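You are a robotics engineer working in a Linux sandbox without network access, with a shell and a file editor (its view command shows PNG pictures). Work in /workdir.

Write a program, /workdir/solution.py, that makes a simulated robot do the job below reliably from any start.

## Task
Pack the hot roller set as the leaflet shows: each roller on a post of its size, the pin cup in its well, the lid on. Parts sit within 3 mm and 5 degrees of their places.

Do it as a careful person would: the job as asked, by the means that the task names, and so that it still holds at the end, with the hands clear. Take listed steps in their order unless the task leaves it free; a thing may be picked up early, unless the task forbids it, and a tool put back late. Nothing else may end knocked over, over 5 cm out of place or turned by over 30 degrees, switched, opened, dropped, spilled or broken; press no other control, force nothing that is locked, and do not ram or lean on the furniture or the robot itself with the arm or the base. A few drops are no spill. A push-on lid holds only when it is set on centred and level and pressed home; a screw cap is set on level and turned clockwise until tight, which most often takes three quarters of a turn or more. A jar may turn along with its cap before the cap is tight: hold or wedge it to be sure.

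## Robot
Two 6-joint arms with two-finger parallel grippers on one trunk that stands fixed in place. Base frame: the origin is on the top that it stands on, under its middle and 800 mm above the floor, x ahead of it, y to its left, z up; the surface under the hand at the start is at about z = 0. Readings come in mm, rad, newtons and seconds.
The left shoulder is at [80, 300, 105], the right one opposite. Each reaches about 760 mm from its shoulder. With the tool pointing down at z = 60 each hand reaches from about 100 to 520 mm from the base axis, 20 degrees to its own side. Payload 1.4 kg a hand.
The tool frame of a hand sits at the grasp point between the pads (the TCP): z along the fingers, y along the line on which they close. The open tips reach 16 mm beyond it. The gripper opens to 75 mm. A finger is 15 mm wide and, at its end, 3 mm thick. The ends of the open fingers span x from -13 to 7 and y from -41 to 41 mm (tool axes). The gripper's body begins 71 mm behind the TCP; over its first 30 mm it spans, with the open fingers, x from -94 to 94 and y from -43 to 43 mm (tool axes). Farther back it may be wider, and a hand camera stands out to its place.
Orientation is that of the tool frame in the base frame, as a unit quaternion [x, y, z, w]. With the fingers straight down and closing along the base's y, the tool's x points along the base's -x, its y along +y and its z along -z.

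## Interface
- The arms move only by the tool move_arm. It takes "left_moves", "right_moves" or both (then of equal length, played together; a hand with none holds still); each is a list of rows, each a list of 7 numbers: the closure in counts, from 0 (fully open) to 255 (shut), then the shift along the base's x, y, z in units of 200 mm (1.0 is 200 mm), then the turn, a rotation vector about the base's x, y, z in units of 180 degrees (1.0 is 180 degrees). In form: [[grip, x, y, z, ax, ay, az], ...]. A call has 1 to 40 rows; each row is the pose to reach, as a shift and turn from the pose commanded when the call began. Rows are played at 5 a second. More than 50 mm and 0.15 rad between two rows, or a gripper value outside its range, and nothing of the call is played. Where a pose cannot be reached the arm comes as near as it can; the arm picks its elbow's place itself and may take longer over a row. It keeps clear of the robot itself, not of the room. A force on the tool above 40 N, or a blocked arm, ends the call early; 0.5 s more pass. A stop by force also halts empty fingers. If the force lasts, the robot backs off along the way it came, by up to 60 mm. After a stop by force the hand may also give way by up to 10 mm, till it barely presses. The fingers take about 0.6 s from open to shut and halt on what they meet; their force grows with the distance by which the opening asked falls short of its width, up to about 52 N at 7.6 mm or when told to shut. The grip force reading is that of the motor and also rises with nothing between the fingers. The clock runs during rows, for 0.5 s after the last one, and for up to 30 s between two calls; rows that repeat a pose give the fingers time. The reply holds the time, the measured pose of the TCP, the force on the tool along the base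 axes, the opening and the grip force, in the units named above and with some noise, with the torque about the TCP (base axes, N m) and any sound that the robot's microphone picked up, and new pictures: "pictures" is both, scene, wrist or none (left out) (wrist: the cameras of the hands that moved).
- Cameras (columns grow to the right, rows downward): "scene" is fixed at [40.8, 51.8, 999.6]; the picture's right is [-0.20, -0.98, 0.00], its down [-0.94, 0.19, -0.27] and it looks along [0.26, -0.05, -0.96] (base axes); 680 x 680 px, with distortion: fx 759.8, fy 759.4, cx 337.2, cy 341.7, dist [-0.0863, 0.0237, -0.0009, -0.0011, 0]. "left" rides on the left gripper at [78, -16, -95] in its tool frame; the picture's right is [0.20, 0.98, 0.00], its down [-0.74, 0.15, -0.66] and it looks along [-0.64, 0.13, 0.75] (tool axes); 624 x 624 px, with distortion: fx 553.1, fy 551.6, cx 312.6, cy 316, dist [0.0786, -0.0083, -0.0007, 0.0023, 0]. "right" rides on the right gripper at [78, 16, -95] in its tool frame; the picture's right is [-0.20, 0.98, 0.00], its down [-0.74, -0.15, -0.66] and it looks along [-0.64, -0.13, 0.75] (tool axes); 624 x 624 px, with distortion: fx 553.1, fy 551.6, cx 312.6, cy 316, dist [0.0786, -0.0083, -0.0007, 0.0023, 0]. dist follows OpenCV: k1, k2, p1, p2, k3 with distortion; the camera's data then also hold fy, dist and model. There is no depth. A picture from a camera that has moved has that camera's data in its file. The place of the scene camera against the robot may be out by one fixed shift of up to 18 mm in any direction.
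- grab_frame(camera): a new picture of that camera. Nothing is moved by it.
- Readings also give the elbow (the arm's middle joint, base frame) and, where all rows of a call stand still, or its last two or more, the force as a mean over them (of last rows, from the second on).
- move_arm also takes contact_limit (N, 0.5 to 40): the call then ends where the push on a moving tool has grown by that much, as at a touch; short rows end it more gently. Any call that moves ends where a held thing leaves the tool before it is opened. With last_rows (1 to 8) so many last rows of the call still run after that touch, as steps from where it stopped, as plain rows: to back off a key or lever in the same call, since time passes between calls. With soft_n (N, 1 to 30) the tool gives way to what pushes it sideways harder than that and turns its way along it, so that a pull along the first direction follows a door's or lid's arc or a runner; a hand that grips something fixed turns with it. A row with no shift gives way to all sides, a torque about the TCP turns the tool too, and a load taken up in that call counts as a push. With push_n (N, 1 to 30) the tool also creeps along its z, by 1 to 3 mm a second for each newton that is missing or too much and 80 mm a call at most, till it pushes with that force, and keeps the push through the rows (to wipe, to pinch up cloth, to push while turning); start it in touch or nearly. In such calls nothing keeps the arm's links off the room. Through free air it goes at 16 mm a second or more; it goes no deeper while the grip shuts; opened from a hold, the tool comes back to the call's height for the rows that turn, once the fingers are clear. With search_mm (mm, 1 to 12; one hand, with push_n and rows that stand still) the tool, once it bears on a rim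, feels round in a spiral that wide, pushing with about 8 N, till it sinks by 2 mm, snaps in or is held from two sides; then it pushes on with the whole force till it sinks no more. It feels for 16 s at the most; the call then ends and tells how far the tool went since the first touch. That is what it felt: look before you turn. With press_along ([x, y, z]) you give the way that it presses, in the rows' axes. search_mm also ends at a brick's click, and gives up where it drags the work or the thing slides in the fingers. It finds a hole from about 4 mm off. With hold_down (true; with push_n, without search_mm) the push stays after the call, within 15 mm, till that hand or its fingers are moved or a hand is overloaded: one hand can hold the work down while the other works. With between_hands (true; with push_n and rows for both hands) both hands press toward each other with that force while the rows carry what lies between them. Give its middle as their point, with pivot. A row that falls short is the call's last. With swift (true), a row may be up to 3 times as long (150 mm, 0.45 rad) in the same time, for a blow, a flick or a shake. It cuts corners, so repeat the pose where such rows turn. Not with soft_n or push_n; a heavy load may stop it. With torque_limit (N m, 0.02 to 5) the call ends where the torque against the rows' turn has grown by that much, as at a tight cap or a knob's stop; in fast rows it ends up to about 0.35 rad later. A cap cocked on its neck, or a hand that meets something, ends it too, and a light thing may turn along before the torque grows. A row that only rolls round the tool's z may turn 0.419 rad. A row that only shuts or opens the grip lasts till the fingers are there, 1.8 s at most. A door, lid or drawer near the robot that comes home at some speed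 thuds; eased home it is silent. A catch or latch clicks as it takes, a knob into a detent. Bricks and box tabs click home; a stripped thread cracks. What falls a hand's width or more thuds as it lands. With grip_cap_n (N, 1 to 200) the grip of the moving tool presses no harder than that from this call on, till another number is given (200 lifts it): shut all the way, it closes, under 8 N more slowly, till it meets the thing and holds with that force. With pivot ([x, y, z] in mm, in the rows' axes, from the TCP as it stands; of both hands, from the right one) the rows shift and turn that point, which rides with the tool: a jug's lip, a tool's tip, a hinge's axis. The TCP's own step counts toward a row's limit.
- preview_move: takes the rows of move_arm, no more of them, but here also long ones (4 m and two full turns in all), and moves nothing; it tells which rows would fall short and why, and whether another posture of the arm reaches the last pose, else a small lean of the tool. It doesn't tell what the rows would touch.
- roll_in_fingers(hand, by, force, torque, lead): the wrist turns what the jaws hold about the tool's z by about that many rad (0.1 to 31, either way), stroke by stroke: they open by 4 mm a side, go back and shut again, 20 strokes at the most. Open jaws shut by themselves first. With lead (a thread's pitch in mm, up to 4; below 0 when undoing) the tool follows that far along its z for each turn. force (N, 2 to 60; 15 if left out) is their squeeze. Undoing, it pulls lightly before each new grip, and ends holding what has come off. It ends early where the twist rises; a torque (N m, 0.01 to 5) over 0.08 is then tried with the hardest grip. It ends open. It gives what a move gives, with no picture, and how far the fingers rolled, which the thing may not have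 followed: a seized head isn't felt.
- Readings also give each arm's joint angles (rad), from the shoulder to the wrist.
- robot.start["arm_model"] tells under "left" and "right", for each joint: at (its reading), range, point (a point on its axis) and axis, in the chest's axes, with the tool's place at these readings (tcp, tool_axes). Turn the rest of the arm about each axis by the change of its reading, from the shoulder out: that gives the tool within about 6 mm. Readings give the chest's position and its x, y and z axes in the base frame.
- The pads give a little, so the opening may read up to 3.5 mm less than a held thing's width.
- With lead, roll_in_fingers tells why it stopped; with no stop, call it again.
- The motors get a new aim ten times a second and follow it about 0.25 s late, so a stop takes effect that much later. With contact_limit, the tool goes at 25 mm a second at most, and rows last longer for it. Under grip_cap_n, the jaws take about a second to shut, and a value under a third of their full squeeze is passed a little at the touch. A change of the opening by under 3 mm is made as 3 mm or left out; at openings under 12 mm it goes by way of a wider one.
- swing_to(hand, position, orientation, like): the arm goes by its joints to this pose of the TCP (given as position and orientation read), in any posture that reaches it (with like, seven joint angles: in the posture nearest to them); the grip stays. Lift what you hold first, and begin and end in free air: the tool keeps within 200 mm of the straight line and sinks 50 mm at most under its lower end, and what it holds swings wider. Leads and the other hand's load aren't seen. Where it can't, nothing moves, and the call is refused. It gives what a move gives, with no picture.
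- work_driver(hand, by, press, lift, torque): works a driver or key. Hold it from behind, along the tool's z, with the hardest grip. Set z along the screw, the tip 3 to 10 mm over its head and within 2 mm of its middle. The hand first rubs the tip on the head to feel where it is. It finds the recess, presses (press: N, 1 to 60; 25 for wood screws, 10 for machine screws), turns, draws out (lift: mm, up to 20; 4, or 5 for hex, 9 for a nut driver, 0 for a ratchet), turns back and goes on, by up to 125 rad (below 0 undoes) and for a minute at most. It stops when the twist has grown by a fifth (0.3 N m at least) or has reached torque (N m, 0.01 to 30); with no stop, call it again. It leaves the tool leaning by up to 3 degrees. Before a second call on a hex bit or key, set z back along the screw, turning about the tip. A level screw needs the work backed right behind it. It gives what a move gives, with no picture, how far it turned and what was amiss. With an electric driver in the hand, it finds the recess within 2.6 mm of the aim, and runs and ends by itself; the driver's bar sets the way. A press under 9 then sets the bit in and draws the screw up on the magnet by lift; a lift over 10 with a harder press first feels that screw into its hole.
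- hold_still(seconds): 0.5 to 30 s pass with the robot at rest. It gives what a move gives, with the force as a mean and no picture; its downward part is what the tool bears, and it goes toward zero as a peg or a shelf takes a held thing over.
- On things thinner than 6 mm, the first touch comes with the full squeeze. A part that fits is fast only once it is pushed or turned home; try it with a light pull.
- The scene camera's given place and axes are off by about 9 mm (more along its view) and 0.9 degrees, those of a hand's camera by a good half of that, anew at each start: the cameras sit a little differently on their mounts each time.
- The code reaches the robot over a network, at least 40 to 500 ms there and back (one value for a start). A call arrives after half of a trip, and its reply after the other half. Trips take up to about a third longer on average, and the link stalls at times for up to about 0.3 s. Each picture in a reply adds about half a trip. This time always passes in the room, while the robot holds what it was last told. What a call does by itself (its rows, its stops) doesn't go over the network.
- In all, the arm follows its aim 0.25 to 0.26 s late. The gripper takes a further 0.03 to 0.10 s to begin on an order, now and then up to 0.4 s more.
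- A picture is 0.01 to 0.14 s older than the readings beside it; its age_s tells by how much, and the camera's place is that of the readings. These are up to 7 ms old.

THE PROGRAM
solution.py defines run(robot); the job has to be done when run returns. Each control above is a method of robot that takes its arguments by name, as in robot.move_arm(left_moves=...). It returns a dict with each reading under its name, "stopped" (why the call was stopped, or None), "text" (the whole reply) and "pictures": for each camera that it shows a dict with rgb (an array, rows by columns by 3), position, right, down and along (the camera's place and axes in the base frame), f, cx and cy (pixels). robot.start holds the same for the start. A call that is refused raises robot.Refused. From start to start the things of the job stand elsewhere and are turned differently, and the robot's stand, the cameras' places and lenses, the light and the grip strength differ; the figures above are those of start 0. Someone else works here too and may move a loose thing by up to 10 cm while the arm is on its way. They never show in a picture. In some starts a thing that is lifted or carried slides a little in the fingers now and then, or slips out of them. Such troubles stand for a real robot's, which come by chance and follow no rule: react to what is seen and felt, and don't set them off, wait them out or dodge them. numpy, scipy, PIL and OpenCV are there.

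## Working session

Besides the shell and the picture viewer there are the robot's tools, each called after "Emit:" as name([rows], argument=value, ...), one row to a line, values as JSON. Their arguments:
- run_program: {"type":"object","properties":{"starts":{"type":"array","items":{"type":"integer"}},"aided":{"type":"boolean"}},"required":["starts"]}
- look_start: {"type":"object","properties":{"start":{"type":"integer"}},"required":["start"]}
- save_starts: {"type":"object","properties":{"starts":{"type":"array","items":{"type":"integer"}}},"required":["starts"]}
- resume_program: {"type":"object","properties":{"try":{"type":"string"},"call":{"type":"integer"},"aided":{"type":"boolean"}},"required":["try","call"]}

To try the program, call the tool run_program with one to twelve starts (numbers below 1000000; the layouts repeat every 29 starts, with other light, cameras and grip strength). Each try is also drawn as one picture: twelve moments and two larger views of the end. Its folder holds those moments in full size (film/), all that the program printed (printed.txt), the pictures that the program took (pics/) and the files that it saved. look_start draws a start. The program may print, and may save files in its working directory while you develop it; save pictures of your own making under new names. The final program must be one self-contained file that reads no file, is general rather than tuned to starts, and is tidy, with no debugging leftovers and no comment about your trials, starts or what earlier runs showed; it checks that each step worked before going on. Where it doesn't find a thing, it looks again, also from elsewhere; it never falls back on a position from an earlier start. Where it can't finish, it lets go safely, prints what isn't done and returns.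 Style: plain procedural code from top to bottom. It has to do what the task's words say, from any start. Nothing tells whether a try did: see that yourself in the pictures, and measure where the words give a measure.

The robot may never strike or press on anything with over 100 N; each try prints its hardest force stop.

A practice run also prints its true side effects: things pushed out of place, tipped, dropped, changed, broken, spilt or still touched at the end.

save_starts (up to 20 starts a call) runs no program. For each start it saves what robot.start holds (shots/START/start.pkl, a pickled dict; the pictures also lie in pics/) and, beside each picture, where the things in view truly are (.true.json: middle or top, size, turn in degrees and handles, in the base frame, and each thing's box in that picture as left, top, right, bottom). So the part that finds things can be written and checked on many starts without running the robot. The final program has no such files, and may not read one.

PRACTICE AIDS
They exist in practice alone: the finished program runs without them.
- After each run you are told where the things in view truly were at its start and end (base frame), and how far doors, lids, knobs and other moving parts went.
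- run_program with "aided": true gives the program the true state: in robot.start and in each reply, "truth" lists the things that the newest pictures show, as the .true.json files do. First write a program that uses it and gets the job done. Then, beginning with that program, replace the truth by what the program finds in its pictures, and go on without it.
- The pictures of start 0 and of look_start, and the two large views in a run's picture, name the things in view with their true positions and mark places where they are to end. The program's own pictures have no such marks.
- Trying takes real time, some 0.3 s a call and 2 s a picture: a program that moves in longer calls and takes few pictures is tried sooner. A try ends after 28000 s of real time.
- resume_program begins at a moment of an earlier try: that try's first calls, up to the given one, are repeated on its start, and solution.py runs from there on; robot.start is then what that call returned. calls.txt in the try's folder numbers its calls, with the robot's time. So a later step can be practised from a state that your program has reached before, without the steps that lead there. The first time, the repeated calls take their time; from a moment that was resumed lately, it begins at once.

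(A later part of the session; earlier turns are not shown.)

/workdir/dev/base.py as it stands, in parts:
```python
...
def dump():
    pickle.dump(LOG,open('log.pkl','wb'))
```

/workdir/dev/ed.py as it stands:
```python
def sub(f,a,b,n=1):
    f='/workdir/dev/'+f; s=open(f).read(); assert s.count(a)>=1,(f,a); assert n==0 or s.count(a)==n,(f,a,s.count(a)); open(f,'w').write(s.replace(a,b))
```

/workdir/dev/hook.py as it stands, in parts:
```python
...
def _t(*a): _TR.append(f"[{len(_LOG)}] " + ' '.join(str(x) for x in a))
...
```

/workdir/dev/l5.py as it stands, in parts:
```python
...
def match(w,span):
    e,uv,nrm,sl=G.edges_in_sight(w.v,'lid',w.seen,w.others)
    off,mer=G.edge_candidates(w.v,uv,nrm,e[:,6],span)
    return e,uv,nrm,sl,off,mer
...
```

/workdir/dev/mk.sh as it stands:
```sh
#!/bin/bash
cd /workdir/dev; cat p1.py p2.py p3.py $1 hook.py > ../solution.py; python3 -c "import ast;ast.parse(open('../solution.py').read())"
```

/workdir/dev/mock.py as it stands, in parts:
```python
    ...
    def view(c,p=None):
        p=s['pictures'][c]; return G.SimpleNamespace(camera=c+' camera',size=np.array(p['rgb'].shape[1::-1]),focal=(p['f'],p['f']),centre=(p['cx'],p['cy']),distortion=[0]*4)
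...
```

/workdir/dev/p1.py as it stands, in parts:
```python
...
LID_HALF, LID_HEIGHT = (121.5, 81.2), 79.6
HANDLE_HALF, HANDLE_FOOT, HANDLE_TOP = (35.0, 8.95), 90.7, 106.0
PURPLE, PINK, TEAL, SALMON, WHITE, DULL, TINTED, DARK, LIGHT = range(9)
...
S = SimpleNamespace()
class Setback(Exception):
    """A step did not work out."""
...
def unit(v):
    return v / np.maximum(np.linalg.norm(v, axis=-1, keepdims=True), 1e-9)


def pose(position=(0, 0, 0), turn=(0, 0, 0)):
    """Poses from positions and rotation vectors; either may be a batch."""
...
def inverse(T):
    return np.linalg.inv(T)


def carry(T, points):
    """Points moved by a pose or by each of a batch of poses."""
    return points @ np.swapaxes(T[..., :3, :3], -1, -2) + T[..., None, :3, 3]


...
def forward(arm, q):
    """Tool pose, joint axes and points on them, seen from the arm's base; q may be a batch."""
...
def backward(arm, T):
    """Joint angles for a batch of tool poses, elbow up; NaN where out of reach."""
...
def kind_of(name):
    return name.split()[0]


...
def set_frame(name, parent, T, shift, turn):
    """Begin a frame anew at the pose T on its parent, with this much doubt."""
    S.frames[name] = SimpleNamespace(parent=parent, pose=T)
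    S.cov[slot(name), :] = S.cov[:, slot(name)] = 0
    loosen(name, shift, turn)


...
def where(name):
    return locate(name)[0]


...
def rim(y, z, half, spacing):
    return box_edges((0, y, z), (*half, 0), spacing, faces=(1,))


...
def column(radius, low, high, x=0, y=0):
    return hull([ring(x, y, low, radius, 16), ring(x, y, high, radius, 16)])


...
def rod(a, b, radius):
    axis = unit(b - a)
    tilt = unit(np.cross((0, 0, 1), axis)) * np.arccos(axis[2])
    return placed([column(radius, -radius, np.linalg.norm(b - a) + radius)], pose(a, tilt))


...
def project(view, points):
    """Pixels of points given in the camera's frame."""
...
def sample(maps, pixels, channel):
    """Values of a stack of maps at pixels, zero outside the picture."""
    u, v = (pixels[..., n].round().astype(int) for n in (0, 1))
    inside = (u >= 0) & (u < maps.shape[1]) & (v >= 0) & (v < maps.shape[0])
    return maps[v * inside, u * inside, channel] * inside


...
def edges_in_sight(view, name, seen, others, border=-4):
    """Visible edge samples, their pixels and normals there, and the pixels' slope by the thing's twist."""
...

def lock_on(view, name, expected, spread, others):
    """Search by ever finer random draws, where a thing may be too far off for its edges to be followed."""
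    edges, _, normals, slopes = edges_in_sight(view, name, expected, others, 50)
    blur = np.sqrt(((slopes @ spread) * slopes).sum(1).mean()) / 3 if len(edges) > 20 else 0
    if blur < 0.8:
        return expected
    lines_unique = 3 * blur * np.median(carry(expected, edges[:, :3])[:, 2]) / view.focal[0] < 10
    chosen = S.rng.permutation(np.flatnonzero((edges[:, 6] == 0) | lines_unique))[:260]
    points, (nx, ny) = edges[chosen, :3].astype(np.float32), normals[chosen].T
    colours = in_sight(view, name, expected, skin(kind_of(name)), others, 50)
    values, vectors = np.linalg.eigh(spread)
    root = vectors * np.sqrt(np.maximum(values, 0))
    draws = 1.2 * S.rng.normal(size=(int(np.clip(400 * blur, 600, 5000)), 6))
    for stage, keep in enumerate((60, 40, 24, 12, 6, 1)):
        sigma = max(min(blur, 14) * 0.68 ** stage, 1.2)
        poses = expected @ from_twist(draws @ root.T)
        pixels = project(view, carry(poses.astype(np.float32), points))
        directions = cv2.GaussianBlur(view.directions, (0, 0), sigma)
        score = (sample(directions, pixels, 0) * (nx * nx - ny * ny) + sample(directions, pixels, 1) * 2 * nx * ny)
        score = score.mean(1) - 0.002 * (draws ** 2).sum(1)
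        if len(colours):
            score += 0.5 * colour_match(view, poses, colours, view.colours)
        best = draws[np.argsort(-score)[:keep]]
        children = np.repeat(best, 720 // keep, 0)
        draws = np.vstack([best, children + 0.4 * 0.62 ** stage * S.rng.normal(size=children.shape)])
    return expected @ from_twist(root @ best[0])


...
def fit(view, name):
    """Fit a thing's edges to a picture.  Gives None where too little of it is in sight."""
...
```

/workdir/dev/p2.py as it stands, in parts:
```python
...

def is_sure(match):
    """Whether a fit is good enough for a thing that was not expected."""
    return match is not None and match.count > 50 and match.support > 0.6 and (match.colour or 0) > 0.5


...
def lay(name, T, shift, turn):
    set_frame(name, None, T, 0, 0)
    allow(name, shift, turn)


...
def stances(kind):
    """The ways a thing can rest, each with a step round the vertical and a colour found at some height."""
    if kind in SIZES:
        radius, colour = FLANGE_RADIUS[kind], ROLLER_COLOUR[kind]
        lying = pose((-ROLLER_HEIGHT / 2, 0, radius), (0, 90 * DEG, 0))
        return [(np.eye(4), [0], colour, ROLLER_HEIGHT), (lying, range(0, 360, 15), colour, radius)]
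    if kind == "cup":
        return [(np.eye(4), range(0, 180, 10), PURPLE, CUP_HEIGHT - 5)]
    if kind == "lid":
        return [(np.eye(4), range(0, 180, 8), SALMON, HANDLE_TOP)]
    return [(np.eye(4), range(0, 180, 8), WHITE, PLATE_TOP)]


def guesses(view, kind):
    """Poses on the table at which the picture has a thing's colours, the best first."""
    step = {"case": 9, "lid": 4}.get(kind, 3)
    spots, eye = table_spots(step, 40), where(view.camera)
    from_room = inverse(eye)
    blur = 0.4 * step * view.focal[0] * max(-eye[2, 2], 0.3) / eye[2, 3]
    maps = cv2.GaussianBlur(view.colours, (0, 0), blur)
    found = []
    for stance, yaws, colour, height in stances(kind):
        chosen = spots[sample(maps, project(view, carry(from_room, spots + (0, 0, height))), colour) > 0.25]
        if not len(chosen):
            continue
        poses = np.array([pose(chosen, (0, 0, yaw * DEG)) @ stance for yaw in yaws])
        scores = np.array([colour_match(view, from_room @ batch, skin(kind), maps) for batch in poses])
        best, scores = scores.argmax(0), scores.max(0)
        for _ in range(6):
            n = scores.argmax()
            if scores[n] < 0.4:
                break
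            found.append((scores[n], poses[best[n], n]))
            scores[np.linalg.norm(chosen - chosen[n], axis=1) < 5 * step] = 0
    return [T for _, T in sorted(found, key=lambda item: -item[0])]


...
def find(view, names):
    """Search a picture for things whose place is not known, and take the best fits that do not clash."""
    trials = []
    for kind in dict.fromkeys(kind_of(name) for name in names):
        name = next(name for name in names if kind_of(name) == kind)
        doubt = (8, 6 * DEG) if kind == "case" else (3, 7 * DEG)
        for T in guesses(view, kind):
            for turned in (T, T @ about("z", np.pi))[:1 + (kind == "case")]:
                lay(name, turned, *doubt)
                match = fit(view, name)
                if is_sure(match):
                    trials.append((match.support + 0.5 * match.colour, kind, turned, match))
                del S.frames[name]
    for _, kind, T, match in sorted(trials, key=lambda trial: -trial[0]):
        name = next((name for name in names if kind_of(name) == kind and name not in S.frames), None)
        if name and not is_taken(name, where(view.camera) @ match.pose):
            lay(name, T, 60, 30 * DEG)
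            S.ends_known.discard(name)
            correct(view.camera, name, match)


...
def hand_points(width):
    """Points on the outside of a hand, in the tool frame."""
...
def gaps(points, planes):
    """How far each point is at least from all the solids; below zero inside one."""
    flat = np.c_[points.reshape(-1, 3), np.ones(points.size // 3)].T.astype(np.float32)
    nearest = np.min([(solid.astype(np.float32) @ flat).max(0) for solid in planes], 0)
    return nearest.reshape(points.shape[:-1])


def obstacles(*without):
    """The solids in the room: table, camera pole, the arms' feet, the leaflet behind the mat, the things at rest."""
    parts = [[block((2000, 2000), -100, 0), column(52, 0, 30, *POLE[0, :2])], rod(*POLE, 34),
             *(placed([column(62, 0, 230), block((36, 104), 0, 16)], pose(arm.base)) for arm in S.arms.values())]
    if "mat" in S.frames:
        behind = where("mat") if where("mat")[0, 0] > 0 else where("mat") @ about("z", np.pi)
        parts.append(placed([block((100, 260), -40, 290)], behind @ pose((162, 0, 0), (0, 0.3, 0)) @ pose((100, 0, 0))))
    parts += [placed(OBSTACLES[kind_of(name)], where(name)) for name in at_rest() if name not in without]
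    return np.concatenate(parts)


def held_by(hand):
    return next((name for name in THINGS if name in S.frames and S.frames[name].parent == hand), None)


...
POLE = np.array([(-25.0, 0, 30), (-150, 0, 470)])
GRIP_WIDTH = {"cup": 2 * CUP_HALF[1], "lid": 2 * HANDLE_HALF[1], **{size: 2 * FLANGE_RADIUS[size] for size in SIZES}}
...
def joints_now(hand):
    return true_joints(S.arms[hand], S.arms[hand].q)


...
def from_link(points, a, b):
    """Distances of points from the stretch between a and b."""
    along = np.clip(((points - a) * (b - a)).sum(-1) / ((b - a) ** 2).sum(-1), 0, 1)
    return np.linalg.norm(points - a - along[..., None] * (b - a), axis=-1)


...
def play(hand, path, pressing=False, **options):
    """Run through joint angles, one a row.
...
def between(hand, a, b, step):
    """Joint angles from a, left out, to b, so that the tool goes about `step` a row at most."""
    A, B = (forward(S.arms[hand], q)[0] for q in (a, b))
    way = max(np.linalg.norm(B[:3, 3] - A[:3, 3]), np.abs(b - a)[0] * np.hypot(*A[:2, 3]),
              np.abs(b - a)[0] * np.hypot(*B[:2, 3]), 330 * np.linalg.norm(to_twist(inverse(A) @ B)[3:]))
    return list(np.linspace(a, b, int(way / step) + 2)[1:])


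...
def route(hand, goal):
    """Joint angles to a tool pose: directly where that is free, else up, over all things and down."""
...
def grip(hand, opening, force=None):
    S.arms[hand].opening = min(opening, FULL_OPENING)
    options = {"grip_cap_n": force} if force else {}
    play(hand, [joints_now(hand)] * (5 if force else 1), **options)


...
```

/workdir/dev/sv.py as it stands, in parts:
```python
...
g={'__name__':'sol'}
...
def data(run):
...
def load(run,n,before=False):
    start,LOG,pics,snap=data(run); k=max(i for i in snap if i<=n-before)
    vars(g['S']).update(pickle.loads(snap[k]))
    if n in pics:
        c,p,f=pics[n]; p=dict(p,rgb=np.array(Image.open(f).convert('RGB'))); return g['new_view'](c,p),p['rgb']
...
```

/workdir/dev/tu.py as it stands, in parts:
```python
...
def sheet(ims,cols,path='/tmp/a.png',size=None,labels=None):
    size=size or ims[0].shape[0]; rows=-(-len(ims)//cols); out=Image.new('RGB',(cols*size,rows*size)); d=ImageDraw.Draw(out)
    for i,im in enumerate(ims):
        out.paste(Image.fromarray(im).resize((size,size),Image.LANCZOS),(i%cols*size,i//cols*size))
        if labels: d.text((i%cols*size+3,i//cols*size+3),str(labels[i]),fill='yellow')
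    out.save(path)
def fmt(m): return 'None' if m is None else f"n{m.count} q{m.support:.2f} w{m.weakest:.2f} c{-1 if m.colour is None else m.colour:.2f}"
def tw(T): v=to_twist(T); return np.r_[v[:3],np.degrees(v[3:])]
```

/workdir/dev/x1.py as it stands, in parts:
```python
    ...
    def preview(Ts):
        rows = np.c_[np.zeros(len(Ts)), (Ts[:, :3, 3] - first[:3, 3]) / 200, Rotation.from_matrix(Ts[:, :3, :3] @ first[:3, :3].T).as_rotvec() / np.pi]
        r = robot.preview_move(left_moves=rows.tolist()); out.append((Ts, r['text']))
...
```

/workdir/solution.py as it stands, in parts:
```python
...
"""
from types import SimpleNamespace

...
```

Emit:
run_program(starts=[0])

```text
start 0: the program ran to its end; ended at 155 s after 444 calls; force stops 0; side effects: none; picture: runs/021_start0/film.png
truly, at the start (base frame, mm): roller case middle [303.0, -100.0, 52.0], turned -90.0 degrees; large hair roller middle [223.0, 90.0, 36.0], turned -90.0 degrees; large hair roller middle [303.0, 230.0, 36.0], turned -90.0 degrees; large hair roller middle [383.0, 160.0, 36.0], turned -90.0 degrees; medium hair roller middle [223.0, 160.0, 36.0], turned -90.0 degrees; medium hair roller middle [303.0, 90.0, 36.0], turned -90.0 degrees; medium hair roller middle [383.0, 230.0, 36.0], turned -90.0 degrees; small hair roller middle [223.0, 230.0, 36.0], turned -90.0 degrees; small hair roller middle [383.0, 90.0, 36.0], turned -90.0 degrees; small hair roller middle [303.0, 160.0, 36.0], turned -90.0 degrees; pin cup middle [181.0, -30.0, 25.0], turned -180.0 degrees; clear roller lid middle [303.0, -365.0, 58.0], turned -180.0 degrees; grey work mat middle [303.0, -100.0, 3.0], turned -90.0 degrees; roller leaflet middle [567.0, -100.0, 133.0],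 turned -90.0 degrees
truly, at the end (base frame, mm): roller case middle [303.0, -100.0, 52.0], turned -90.0 degrees; large hair roller middle [223.0, 90.0, 36.0], turned -90.0 degrees; large hair roller middle [303.0, 230.0, 36.0], turned -90.0 degrees; large hair roller middle [383.0, 160.0, 36.0], turned -90.0 degrees; medium hair roller middle [223.0, 160.0, 36.0], turned -90.0 degrees; medium hair roller middle [303.0, 90.0, 36.0], turned -90.0 degrees; medium hair roller middle [383.0, 230.0, 36.0], turned -90.0 degrees; small hair roller middle [223.0, 230.0, 36.0], turned -90.0 degrees; small hair roller middle [383.0, 90.0, 36.0], turned -90.0 degrees; small hair roller middle [303.0, 160.0, 36.0], turned -90.0 degrees; pin cup middle [181.0, -30.0, 25.0], turned -180.0 degrees; clear roller lid middle [303.0, -365.0, 58.0], turned -180.0 degrees; grey work mat middle [303.0, -100.0, 3.0], turned -90.0 degrees; roller leaflet middle [567.0, -100.0, 133.0], turned -90.0 degrees
```

```bash
cd /workdir/dev; export OMP_NUM_THREADS=1 OPENBLAS_NUM_THREADS=1; cp good_020.py ../solution.py; cat > m3.py <<'E'
from sv import *
import re,collections
G=g['SimpleNamespace'](**g); S=G.S
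out,arms=pickle.load(open('../runs/021_start0/preview.pkl','rb'))
print(collections.Counter(re.sub(r'[-\d.]+','#',t)[:150] for h,T,t in out).most_common(6))
print([t[:500] for h,T,t in out if 'body' in t][:2])
E
python3 m3.py
```

```text
[('every row is in reach', 19), ("right hand would fall short: row #, #, #, #, #, #, #, #, #, # (row #: the arm would meet the robot's body; short by # mm and # rad; no clear posture r", 19), ("left hand would fall short: row #, #, #, #, #, #, #, #, # (row #: the arm would meet the robot's body; short by # mm and # rad; no clear posture reach", 18), ("right hand would fall short: row #, #, #, #, #, #, #, #, # (row #: the arm would meet the robot's body; short by # mm and # rad; no clear posture reac", 18), ("left hand would fall short: row #, #, #, #, #, #, #, #, #, #, #, #, #, # (row #: the arm would meet the robot's body; short by # mm and # rad; no clea", 17), ("right hand would fall short: row #, #, #, #, #, #, #, #, #, #, #, #, # (row #: the arm would meet the robot's body; short by # mm and # rad; no clear ", 17)]
["left hand would fall short: row 1, 2, 3, 4, 5, 6, 7, 8, 17, 18, 19, 20, 21, 22, 23, 24, 25, 26, 27, 28 (row 1: the arm would meet the robot's body; short by 52.0 mm and 0.506 rad; no clear posture reaches the last pose from here)", "left hand would fall short: row 29, 30, 31, 32, 33, 34, 35, 36 (row 29: the arm would meet the robot's body; short by 4.0 mm and 0.017 rad; no clear posture reaches the last pose from here)"]
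```

```bash
cd /workdir/dev; export OMP_NUM_THREADS=1 OPENBLAS_NUM_THREADS=1; cat > m3.py <<'E'
from sv import *
import re,collections
from scipy.optimize import minimize
G=g['SimpleNamespace'](**g); S=G.S
np.set_printoptions(precision=1,suppress=True,linewidth=190)
out,arms=pickle.load(open('../runs/021_start0/preview.pkl','rb')); S.arms=arms
for a in arms.values(): a.offsets=a.offsets*0
D=[]
for h,Ts,t in out:
    m=re.search(r'short: row ([\d, ]+)\(',t); bad=[int(x) for x in re.findall(r'\d+',m.group(1))] if m else []
    if bad and (bad[0]<4 or 'body' not in t): continue
    k=bad[0]-1 if bad else len(Ts)
    arm=arms[h]; q=G.backward(arm,G.pose(-arm.base)@Ts); tool,_,p=G.forward(arm,q)
    D.append((h,Ts,p+arm.base,k,q))
print(len(D),sum(d[3]<len(d[1]) for d in D))
# boundary poses (a row short by <5mm lies ~4 mm beyond the limit)
B=[(h,Ts[k-1],p[:,k-1],q[k-1]) for h,Ts,p,k,q in D if k<len(Ts)]
B.sort(key=lambda b:b[1][2,3])
# what the present model says at the boundary
load('020_start72',36); S.arms=arms
pole=np.concatenate([[G.column(52,0,30,*G.POLE[0,:2])],G.rod(*G.POLE,34)])
r=np.array([G.gaps(G.carry(T,G.hand_points(52)),pole).min() for h,T,p,q in B]); print('present gap at boundary',np.percentile(r,[0,10,25,50,75,90,100]))
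pickle.dump(D,open('poleD.pkl','wb'))
def link(P,a,b): return G.from_link(P,a,b)
T=np.array([b[1] for b in B]); Pw=np.array([b[2] for b in B])
allT=np.concatenate([Ts[:k] for h,Ts,p,k,q in D]); allP=np.concatenate([p[:,:k].transpose(1,0,2) for h,Ts,p,k,q in D])
def clear(x,T,P):
    a=np.array([x[0],0,x[1]]); b=np.array([x[2],0,470.]); sp=x[3:].reshape(-1,4)
    c=G.carry(T,sp[:,:3]); c=np.concatenate([c,G.carry(T,sp[:,:3]*(1,-1,1))],1)
    return (link(c,a,b)-np.r_[sp[:,3],sp[:,3]]).min(1)
best=None
for sp in ([(93,0,-113,90),(-20,0,-83,130),(0,45,0,85)],[(93,0,-113,90),(-20,0,-83,130),(0,45,0,85),(-80,0,-170,100)],[(93,0,-113,90),(-60,0,-83,100),(0,45,0,85),(0,45,-80,100),(-80,0,-170,100)]):
    x=np.r_[-25,30,-150,np.ravel(sp)]
    from scipy.optimize import least_squares
    f=lambda x:np.r_[clear(x,T,Pw),np.minimum(clear(x,allT[::7],allP[::7]),0)]
    r=least_squares(f,x,loss='soft_l1',f_scale=3); e=clear(r.x,T,Pw); print(r.x[:3],r.x[3:].reshape(-1,4).round().tolist(),np.percentile(e,[0,5,25,50,75,95,100]))
E
python3 m3.py
```

```text
372 353
present gap at boundary [-28.5   2.4  16.5  26.7  33.3  37.2 103.2]
[ 137.2 -208.9 -163.4] [[119.0, 125.0, -101.0, -92.0], [-68.0, 40.0, -66.0, 53.0], [-7.0, 7.0, -54.0, 79.0]] [-37.1 -15.1  -3.9   1.1   6.2  37.6  95. ]
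[  27.9   34.5 -165.1] [[148.0, 169.0, -94.0, -142.0], [-74.0, 48.0, -60.0, 44.0], [-6.0, -15.0, -43.0, 71.0], [-26.0, 0.0, -103.0, 99.0]] [-38.  -13.7  -2.7   0.5   6.3  36.9  91.6]
[  32.8   23.1 -159.3] [[105.0, 24.0, -104.0, 19.0], [-72.0, 44.0, -65.0, 48.0], [-1.0, 35.0, -1.0, 39.0], [-19.0, 27.0, -46.0, 62.0], [-43.0, 2.0, -108.0, 83.0]] [-12.3  -7.   -2.6   0.3   3.5   9.3  81.5]
```

```bash
cd /workdir/dev; export OMP_NUM_THREADS=1 OPENBLAS_NUM_THREADS=1; cat > m4.py <<'E'
from sv import *
from scipy.optimize import least_squares
G=g['SimpleNamespace'](**g); S=G.S
np.set_printoptions(precision=1,suppress=True,linewidth=190)
D=pickle.load(open('poleD.pkl','rb'))
B=[(h,Ts[k-1],p[:,k-1],q[k-1]) for h,Ts,p,k,q in D if k<len(Ts)]
T=np.array([b[1] for b in B]); Pw=np.array([b[2] for b in B]); Q=np.array([b[3] for b in B])
hp=G.hand_points(52); P=G.carry(T,hp)
def clear(x,P): return (G.from_link(P,np.array([x[0],0,x[1]]),np.array([x[2],0,470.]))-x[3]).min(1)
r=least_squares(lambda x:clear(x,P),[-25,30,-150,60.],loss='soft_l1',f_scale=3); e=clear(r.x,P); print(r.x,np.percentile(e,[0,5,25,50,75,95,98,100]))
d=G.from_link(P,np.array([r.x[0],0,r.x[1]]),np.array([r.x[2],0,470.])); k=d.argmin(1)
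import collections
for key,c in collections.Counter(map(lambda i:tuple(np.abs(hp[i]*(1,1,1)).round(-1)*(np.sign(hp[i,0]),1,np.sign(hp[i,2]))),k)).most_common(14):
    m=[tuple(np.abs(hp[i]).round(-1)*(np.sign(hp[i,0]),1,np.sign(hp[i,2])))==key for i in k]; print(np.array(key),c,np.percentile(e[m],[0,50,100]),'z',np.percentile(P[np.arange(len(k)),k][m,2],[0,50,100]))
def clear2(x,P): return np.minimum(clear(x,P),(G.from_link(P,np.array([x[4],0,0.]),np.array([x[4],0,x[5]]))-x[6]).min(1))
r=least_squares(lambda x:clear2(x,P),[-25,30,-150,55.,0,100,60],loss='soft_l1',f_scale=3); e=clear2(r.x,P); print(r.x,np.percentile(e,[0,5,25,50,75,95,98,100]))
for i in np.argsort(-e)[:8]: print(e[i].round(),B[i][0],T[i][:3,3],np.degrees(Q[i]))
E
python3 m4.py
```

```text
[ 26355.5 -69421.8   -102.7      7.8] [-7.5 -6.3 -3.6 -0.2  3.9 15.2 21.6 83.7]
[-90.  50. -70.] 22 [-5.3  2.8 19.7] z [ 90.9 150.  282.2]
[-10.  60. -70.] 20 [-6.  -0.9 19.8] z [ 85.4 120.3 225.8]
[-80.  60. -70.] 20 [-5.6 -1.7  7.2] z [ 80.3 137.4 286. ]
[-90.  20. -70.] 19 [-3.7  3.4 19.4] z [100.  165.3 234.7]
[-60.  60. -70.] 17 [-5.   1.1 12.9] z [ 51.2 124.5 170.4]
[10. 30. 20.] 14 [-7.2  1.2 14.1] z [ 12.5  46.6 120.9]
[-30.  60. -70.] 14 [-4.3  1.7 11.6] z [ 92.  117.9 162.5]
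[ 0. 30. 20.] 13 [-6.7 -1.7 83.7] z [  6.6  44.7 125.6]
[-90.   0. -70.] 13 [-4.7 -0.1 18.5] z [101.8 154.2 269.7]
[-90.  60. -80.] 13 [-7.  -1.3 15. ] z [ 52.  147.1 284.5]
[-90.  60. -90.] 11 [-5.7 -1.  26.9] z [ 77.5 158.  189.3]
[  90.   30. -110.] 9 [-4.6  0.4  6.9] z [100.6 177.8 223. ]
[10. 30. -0.] 9 [-6.4 -5.6  3.9] z [ 25.   57.4 150.2]
[ 100.   20. -110.] 9 [-6.2  2.   6.7] z [ 71.3 136.3 216.9]
[ 61.2  24.  -89.4   8.1   9.8  64.8 -70. ] [-7.6 -6.4 -3.6 -0.4  4.3 15.2 21.3 86.6]
87.0 left [143.8  93.5  37.3] [ 50.7 -50.8 168.6  10.6  61.4 -20.8]
44.0 left [-10.5 115.   38.9] [ 102.5  -11.4  134.1   61.7   65.7 -100.4]
31.0 left [-6.5 74.9 80.3] [ 76.  -24.3 145.2  39.5  32.2 -67.2]
27.0 right [-16.7 -94.8  71.5] [100.7 -21.9 135.1  49.7  65.2 -53.8]
27.0 left [  0.7 124.5  72.8] [103.3 -15.6 129.1  61.9  94.2  42.3]
27.0 right [-29.4 -87.9  73.1] [ 99.9 -20.6 135.1  47.8  59.8 -57.5]
26.0 left [ 77.1 -67.1  18.5] [ 90.5  35.6  82.6  64.3  91.1 -23.3]
21.0 right [ 73.8 -85.9  76.3] [101.4 -10.1 125.9  69.  123.6  98.5]
```

```bash
cd /workdir/dev; export OMP_NUM_THREADS=1 OPENBLAS_NUM_THREADS=1; cat > m5.py <<'E'
from sv import *
import cv2
G=g['SimpleNamespace'](**g); S=G.S
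D=pickle.load(open('poleD.pkl','rb'))
hp=G.hand_points(52)
A=np.concatenate([G.carry(Ts[:k],hp).reshape(-1,3) for h,Ts,p,k,q in D])
ims=[];lab=[]
for z in (20,60,100,140,180,240):
    im=np.zeros((400,400,3),np.uint8); m=np.abs(A[:,2]-z)<14
    u=(200-A[m,1]*1.25).astype(int); v=(200-A[m,0]*1.25).astype(int); ok=(u>=0)&(u<400)&(v>=0)&(v<400); im[v[ok],u[ok]]=255; im=cv2.dilate(im,np.ones((2,2)))
    cx=-25+(z-30)*(-125/440); cv2.circle(im,(200,int(200-cx*1.25)),int(34*1.25),(0,255,0)); cv2.circle(im,(200,int(200-cx*1.25)),int(68*1.25),(255,0,0)); cv2.circle(im,(200,200),2,(0,255,255))
    ims.append(im); lab.append(z)
G.sheet(ims,3,labels=lab)
E
python3 m5.py
```

```text
(no output)
```

View /tmp/a.png

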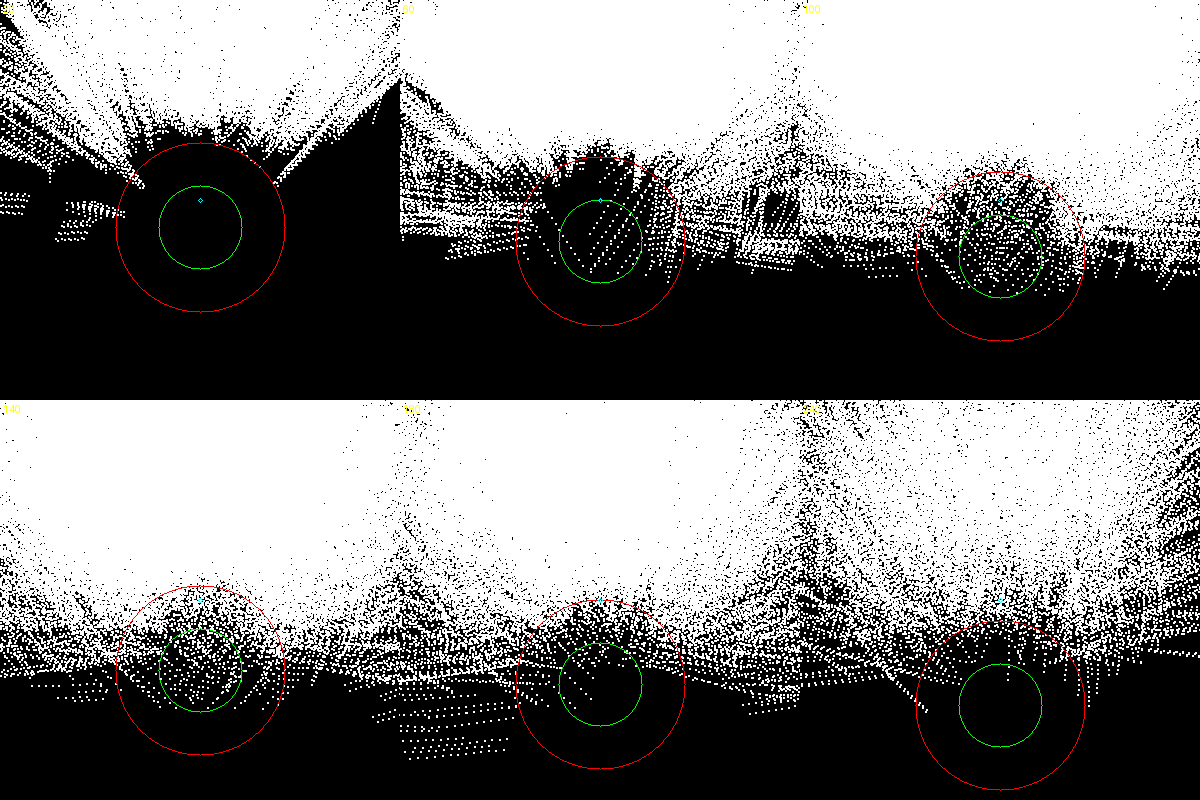

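```bash
cd /workdir/dev; export OMP_NUM_THREADS=1 OPENBLAS_NUM_THREADS=1; cat > m6.py <<'E'
# lid finding on stored views
from sv import *
import time
G=g['SimpleNamespace'](**g); S=G.S
try: L=pickle.load(open('lidfind.pkl','rb'))
except Exception:
    L=[]
    for d in sorted(glob.glob('/workdir/runs/0[12][059]_start*')):
        run=os.path.basename(d)
        if run[:3] in('010',): continue
        start,LOG,pics,snap=data(run); ks=sorted(snap); rel=None
        for k in ks:
            vars(S).update(pickle.loads(snap[k]))
            if 'lid' in S.frames and S.frames['lid'].parent is None and 'case' in S.frames: rel=G.inverse(G.where('case'))@G.where('lid')
            elif rel is not None and 'lid' in S.frames: break
        for n,(c,p,f) in pics.items():
            if c=='scene' or n not in snap: continue
            vars(S).update(pickle.loads(snap[n]))
            if 'case' not in S.frames or ('lid' in S.frames and S.frames['lid'].parent): continue
            T=G.where('case')@rel; C=G.inverse(G.where(c+' camera'))@T
            v=G.SimpleNamespace(focal=(p['f'],p['fy']),centre=(p['cx'],p['cy']),distortion=p['dist'][:4])
            P=G.carry(C,np.vstack(G.rim(0,80,G.LID_HALF,10))[:,:3]); uv=G.project(v,P); vis=((uv>0)&(uv<624)).all(1).mean()
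            if vis>.6 and P[:,2].mean()>200: L.append((run,n,T,vis))
    pickle.dump(L,open('lidfind.pkl','wb'))
res=[];t0=time.time()
for run,n,T,vis in L[int(sys.argv[1])::2]:
    v,rgb=load(run,n); G.set_frame('lid',None,T,2,.01); m=G.fit(v,'lid'); del S.frames['lid']
    if not m or m.count<120: continue
    G.find(v,['lid']); ok='lid' in S.frames and np.linalg.norm(G.where('lid')[:3,3]-T[:3,3])
    res.append(ok is not False and ok<8)
    if not res[-1]: print(run[-2:],n,round(vis,1),G.fmt(m),'WRONG' if ok else '',end=' | ')
print('\n',sum(res),len(res),'t',round((time.time()-t0)/len(res),2))
E
python3 m6.py 0; python3 m6.py 1
```

```text
32 42 0.9 n187 q0.76 w0.70 c0.79  | 42 7 1.0 n157 q0.78 w0.74 c1.00  | 42 170 1.0 n130 q0.75 w0.73 c1.00  | 53 7 1.0 n220 q0.75 w0.70 c0.98  | 53 183 1.0 n130 q0.76 w0.73 c0.97  | 53 193 1.0 n126 q0.79 w0.75 c0.99  | 62 9 1.0 n195 q0.63 w0.61 c0.83  | 63 7 1.0 n166 q0.78 w0.75 c0.90  | 63 177 1.0 n156 q0.78 w0.77 c0.90  | 63 184 1.0 n136 q0.76 w0.73 c0.94  | 64 171 1.0 n171 q0.78 w0.77 c0.93  | 64 182 1.0 n182 q0.79 w0.71 c0.95  | 65 9 1.0 n199 q0.76 w0.73 c0.97  | 67 9 1.0 n183 q0.76 w0.71 c0.97  | 67 168 1.0 n144 q0.79 w0.70 c1.00  | 67 176 1.0 n141 q0.73 w0.68 c1.00  | 68 9 1.0 n224 q0.70 w0.69 c1.00  | 68 170 1.0 n143 q0.74 w0.69 c0.95  | 71 160 1.0 n158 q0.77 w0.71 c0.86  | 71 168 1.0 n138 q0.77 w0.73 c0.91  | 72 9 1.0 n192 q0.79 w0.78 c0.27  | 72 40 0.7 n145 q0.69 w0.66 c0.22  | 73 9 1.0 n193 q0.73 w0.72 c0.86  | 74 9 1.0 n181 q0.75 w0.71 c0.84  | 74 184 1.0 n134 q0.71 w0.69 c0.90  | 74 192 1.0 n146 q0.76 w0.75 c0.90  | 75 9 1.0 n197 q0.63 w0.61 c0.87  | 75 43 0.6 n145 q0.74 w0.65 c0.86  | 
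 7 35 t 1.12
32 9 1.0 n189 q0.80 w0.79 c0.93  | 32 129 0.7 n137 q0.78 w0.69 c0.99  | 42 168 1.0 n136 q0.74 w0.71 c1.00  | 42 176 1.0 n129 q0.71 w0.69 c1.00  | 63 179 1.0 n128 q0.78 w0.74 c0.93  | 64 173 1.0 n169 q0.77 w0.76 c0.94  | 66 9 1.0 n199 q0.71 w0.69 c0.88  | 68 175 1.0 n135 q0.74 w0.69 c1.00  | 70 9 1.0 n204 q0.74 w0.70 c0.85  | 71 7 1.0 n163 q0.76 w0.71 c0.83  | 71 162 1.0 n143 q0.77 w0.70 c0.89  | 72 36 1.0 n226 q0.77 w0.74 c0.36  | 72 46 0.8 n163 q0.73 w0.61 c0.35  | 74 186 1.0 n131 q0.76 w0.73 c0.93  | 
 11 25 t 1.26
```

```bash
cd /workdir/dev; export OMP_NUM_THREADS=1 OPENBLAS_NUM_THREADS=1; cat > m7.py <<'E'
from sv import *
G=g['SimpleNamespace'](**g); S=G.S
np.set_printoptions(precision=0,suppress=True,linewidth=190)
L=pickle.load(open('lidfind.pkl','rb'))
for run,n,T,vis in L:
  if (run[-2:],n) in (('32',42),('63',177),('68',9)):
    v,rgb=load(run,n); S.frames.pop('lid',None); print(run,n,G.tw(T))
    for T in G.guesses(v,'lid'):
        G.lay('lid',T,3,7*G.DEG); m=G.fit(v,'lid'); print('  ',G.tw(T),G.fmt(m),m and G.tw(G.where(v.camera)@m.pose)); del S.frames['lid']
E
python3 m7.py
```

```text
015_start32 42 [ 303. -421.    5.    0.    0.  180.]
   [ 212. -460.    5.    0.    0.    8.] n230 q0.25 w0.24 c0.68 [ 215. -461.    5.   -0.   -0.    8.]
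   [ 280. -412.    5.    0.    0.   40.] n197 q0.22 w0.21 c0.72 [ 277. -414.    5.   -0.    0.   40.]
   [ 252. -436.    5.    0.    0.   40.] n215 q0.20 w0.19 c0.66 [ 250. -438.    5.    0.    0.   43.]
   [ 260. -416.    5.    0.    0.   16.] n191 q0.56 w0.46 c0.59 [ 276. -418.    5.   -0.   -0.   -1.]
   [ 228. -444.    5.    0.    0.   48.] n227 q0.22 w0.21 c0.63 [ 242. -447.    6.   -0.    0.   45.]
   [ 284. -392.    5.    0.    0.   72.] n208 q0.26 w0.25 c0.63 [ 280. -405.    5.    0.   -0.   63.]
019_start63 177 [ 318. -258.    5.   -1.   -0.    1.]
   [ 296. -220.    5.    0.    0.   64.] n164 q0.32 w0.29 c0.90 [ 297. -228.    5.   -0.   -0.   63.]
   [ 280. -232.    5.    0.    0.   88.] n126 q0.53 w0.48 c0.82 [ 276. -233.    4.    1.   -1.   91.]
   [ 296. -200.    5.    0.    0.   72.] n181 q0.26 w0.25 c0.93 [ 299. -205.    5.   -0.    0.   77.]
   [ 312. -232.    5.    0.    0.  120.] n176 q0.26 w0.25 c0.90 [ 305. -228.    5.    0.    1.  118.]
   [ 276. -208.    5.    0.    0.   96.] n127 q0.47 w0.41 c0.76 [ 276. -211.    4.   -0.   -0.   91.]
   [ 296. -244.    5.    0.    0.   48.] n179 q0.30 w0.27 c0.91 [ 301. -238.    5.    0.    0.   63.]
020_start68 9 [ 306. -215.    6.   -0.    0.    0.]
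   [ 336. -180.    5.    0.    0.   88.] n206 q0.40 w0.33 c0.94 [ 346. -179.    5.   -0.   -1.   92.]
   [ 308. -156.    5.    0.    0.  144.] n224 q0.24 w0.23 c0.98 [ 308. -160.    4.   -0.   -1.  134.]
   [ 328. -160.    5.    0.    0.  112.] n193 q0.24 w0.23 c0.98 [ 320. -164.    5.    0.    0.  104.]
   [ 316. -176.    5.    0.    0.  104.] n208 q0.39 w0.33 c0.94 [ 346. -179.    4.   -0.   -1.   92.]
   [ 296. -172.    5.    0.    0.  112.] n226 q0.23 w0.22 c0.98 [ 319. -171.    5.   -0.    0.  106.]
   [ 352. -168.    5.    0.    0.   96.] n203 q0.40 w0.36 c0.95 [ 344. -179.    4.    1.   -0.   92.]
```

```bash
cd /workdir/dev; export OMP_NUM_THREADS=1 OPENBLAS_NUM_THREADS=1; python3 - <<'E'
from ed import sub
sub('p1.py','''def lock_on(view''','''def edge_match(view, poses, edges, directions):
    """For each pose, how well the picture's edges run along the samples."""
    poses, edges = poses.astype(np.float32), edges.astype(np.float32)
    pixels, ahead = (project(view, carry(poses, edges[:, :3] + step * edges[:, 3:6])) for step in (0, 1))
    u, v = np.moveaxis(unit(ahead - pixels), -1, 0)
    return (sample(directions, pixels, 0) * (v * v - u * u) - sample(directions, pixels, 1) * 2 * u * v).mean(1)


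def lock_on(view''')
sub('p1.py','''    edges, _, normals, slopes = edges_in_sight(view, name, expected, others, 50)''','''    edges, _, _, slopes = edges_in_sight(view, name, expected, others, 50)''')
sub('p1.py','''    chosen = S.rng.permutation(np.flatnonzero((edges[:, 6] == 0) | lines_unique))[:260]
    points, (nx, ny) = edges[chosen, :3].astype(np.float32), normals[chosen].T
''','''    edges = S.rng.permutation(edges[(edges[:, 6] == 0) | lines_unique])[:260]
''')
sub('p1.py','''        pixels = project(view, carry(poses.astype(np.float32), points))
        directions = cv2.GaussianBlur(view.directions, (0, 0), sigma)
        score = (sample(directions, pixels, 0) * (nx * nx - ny * ny) + sample(directions, pixels, 1) * 2 * nx * ny)
        score = score.mean(1) - 0.002 * (draws ** 2).sum(1)
''','''        score = edge_match(view, poses, edges, cv2.GaussianBlur(view.directions, (0, 0), sigma))
        score -= 0.002 * (draws ** 2).sum(1)
''')
sub('p2.py','''        return [(np.eye(4), range(0, 180, 8), SALMON, HANDLE_TOP)]''','''        return [(np.eye(4), range(0, 180, 4), TINTED, LID_HEIGHT)]''')
sub('p2.py','''    """Poses on the table at which the picture has a thing's colours, the best first."""
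    step = {"case": 9, "lid": 4}.get(kind, 3)''','''    """Poses on the table at which the picture has a thing's colours, and the lid's rim too, the best first."""
    step = {"case": 9, "lid": 6}.get(kind, 3)''')
sub('p2.py','''    maps = cv2.GaussianBlur(view.colours, (0, 0), blur)
''','''    maps, directions = (cv2.GaussianBlur(image, (0, 0), blur) for image in (view.colours, view.directions))
''')
sub('p2.py','''        best, scores = scores.argmax(0), scores.max(0)
''','''        if kind == "lid":
            edges = np.vstack(rim(0, LID_HEIGHT, LID_HALF, 20) + rim(0, HANDLE_TOP, HANDLE_HALF, 15))
            scores += 5 * np.array([edge_match(view, from_room @ batch, edges, directions) for batch in poses])
        best, scores = scores.argmax(0), scores.max(0)
''')
sub('p2.py','''def is_sure(match):
    """Whether a fit is good enough for a thing that was not expected."""
    return match is not None and match.count > 50 and match.support > 0.6 and (match.colour or 0) > 0.5
''','''def is_sure(name, match):
    """Whether a fit is good enough for a thing that was not expected.  Glare may hide the lid's colours."""
    least_count, least_colour = (110, 0.1) if name == "lid" else (50, 0.5)
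    return (match is not None and match.count > least_count and match.support > 0.6
            and (match.colour or 0) > least_colour)
''')
s=open('p2.py').read().replace('if is_sure(match):','if is_sure(name, match):'); open('p2.py','w').write(s)
sub('p2.py','rod(*POLE, 34)','rod(*POLE, 60)')
E
python3 m6.py 0 > /tmp/o0 & python3 m6.py 1; wait; cat /tmp/o0
```

```text
32 9 1.0 n189 q0.80 w0.79 c0.93  | 42 176 1.0 n129 q0.70 w0.68 c1.00  | 68 175 1.0 n136 q0.73 w0.69 c1.00  | 
 22 25 t 1.69
42 170 1.0 n130 q0.75 w0.73 c1.00  | 62 9 1.0 n194 q0.65 w0.63 c0.84  | 72 9 1.0 n192 q0.79 w0.78 c0.27  | 73 9 1.0 n193 q0.73 w0.72 c0.86  | 74 192 1.0 n146 q0.76 w0.75 c0.90  | 75 9 1.0 n197 q0.63 w0.61 c0.87  | 75 43 0.6 n145 q0.70 w0.54 c0.81  | 
 28 35 t 1.62
```

```bash
cd /workdir/dev; export OMP_NUM_THREADS=1 OPENBLAS_NUM_THREADS=1; cat > m8.py <<'E'
from sv import *
G=g['SimpleNamespace'](**g); S=G.S
np.set_printoptions(precision=0,suppress=True,linewidth=190)
for pat in sys.argv[1:]:
  for d in sorted(glob.glob(f'/workdir/runs/{pat}_start*')):
    run=os.path.basename(d); start,LOG,pics,snap=data(run); o=[]
    for n in pics:
        if n not in snap or n-1 not in snap: continue
        a,b=(pickle.loads(snap[k])['frames'] for k in (n-1,n))
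        for name,f in a.items():
            if name in G.THINGS and f.parent in G.HANDS and name in b and b[name].parent==f.parent:
                sh=np.linalg.norm(G.carry(b[name].pose@G.inverse(f.pose),np.zeros((1,3)))); an=np.degrees(np.arccos(min(1,b[name].pose[:3,2]@f.pose[:3,2])))
                if sh>3.5 or an>4: o.append(f'{name[0]}{name[-1]}@{n}:{sh:.0f}mm/{an:.0f}')
    print(run,' '.join(o),[l[:60] for k,a,r in LOG for l in [r.get('stopped')] if l])
E
python3 m8.py 015 019 020; grep -l "left the tool" ../runs/*/trace.txt ../runs/*/printed.txt ../runs/*/calls.txt 2>/dev/null
```

```text
015_start32  []
015_start42  []
015_start53  []
019_start62  []
019_start63 l1@84:6mm/0 []
019_start64 m1@235:4mm/2 ld@253:6mm/1 []
019_start65 m2@142:15mm/1 []
019_start66  []
019_start67 ld@206:5mm/2 ['stopped in row 28 (right hand): the held thing left the tool']
020_start68  []
020_start69 ld@214:6mm/0 []
020_start70  []
020_start71  []
020_start72  []
020_start73  []
020_start74  []
020_start75  []
../runs/019_start67/trace.txt
../runs/019_start67/printed.txt
```

```bash
cd /workdir/dev; cat > drop.py <<'E'

# ---- practice only: let things fall
_DROP = dict(p=0.35, done=set(), lo=0.0, hi=1.0, kinds=None)
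_travel = travel
def travel(hand, goal):
    name = held_by(hand); d = _DROP
    d.setdefault('rng', np.random.default_rng(int(abs(S.robot.start['left_position'][2]) * 10)))
    if not name or name in d['done'] or np.linalg.norm((inverse(where('case')) @ goal)[:2, 3]) > 150: return _travel(hand, goal)
    d['done'].add(name)
    if d['rng'].random() > d['p'] or (d['kinds'] and kind_of(name) not in d['kinds']): return _travel(hand, goal)
    path, rest = [joints_now(hand)], route(hand, goal)
    for q in rest: path += between(hand, path[-1], q, 33)
    k = int(d['rng'].uniform(d['lo'], d['hi']) * len(path))
    for first in range(1, k + 1, 30): play(hand, path[first:min(first + 30, k + 1)])
    _t('DROP', name, where(name)[:3, 3], (inverse(where('case')) @ where(name))[:3, 3]); print('DROP', name, (inverse(where('case')) @ where(name))[:3, 3].round())
    grip(hand, GRIP_WIDTH[kind_of(name)] + 8); S.robot.hold_still(seconds=0.6); grip(hand, 0, 20)
    raise Setback('dropped')
E
./mk.sh drop.py; timeout 250 python3 mock.py 3 2>&1 | tail -2
```

```text
3 FAIL0 drops 0 hits 0 [] | e found; the lid is not to be found; the lid is not to be found; the lid is not to be found; Not done: large roller 1, large roller 2, large roller 3, medium roller 1, medium roller 2, medium roller 3, small roller 1, small roller 2, small roller 3, cup, lid; calls 441 pics 135 packed 0 setbacks 6; 
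```

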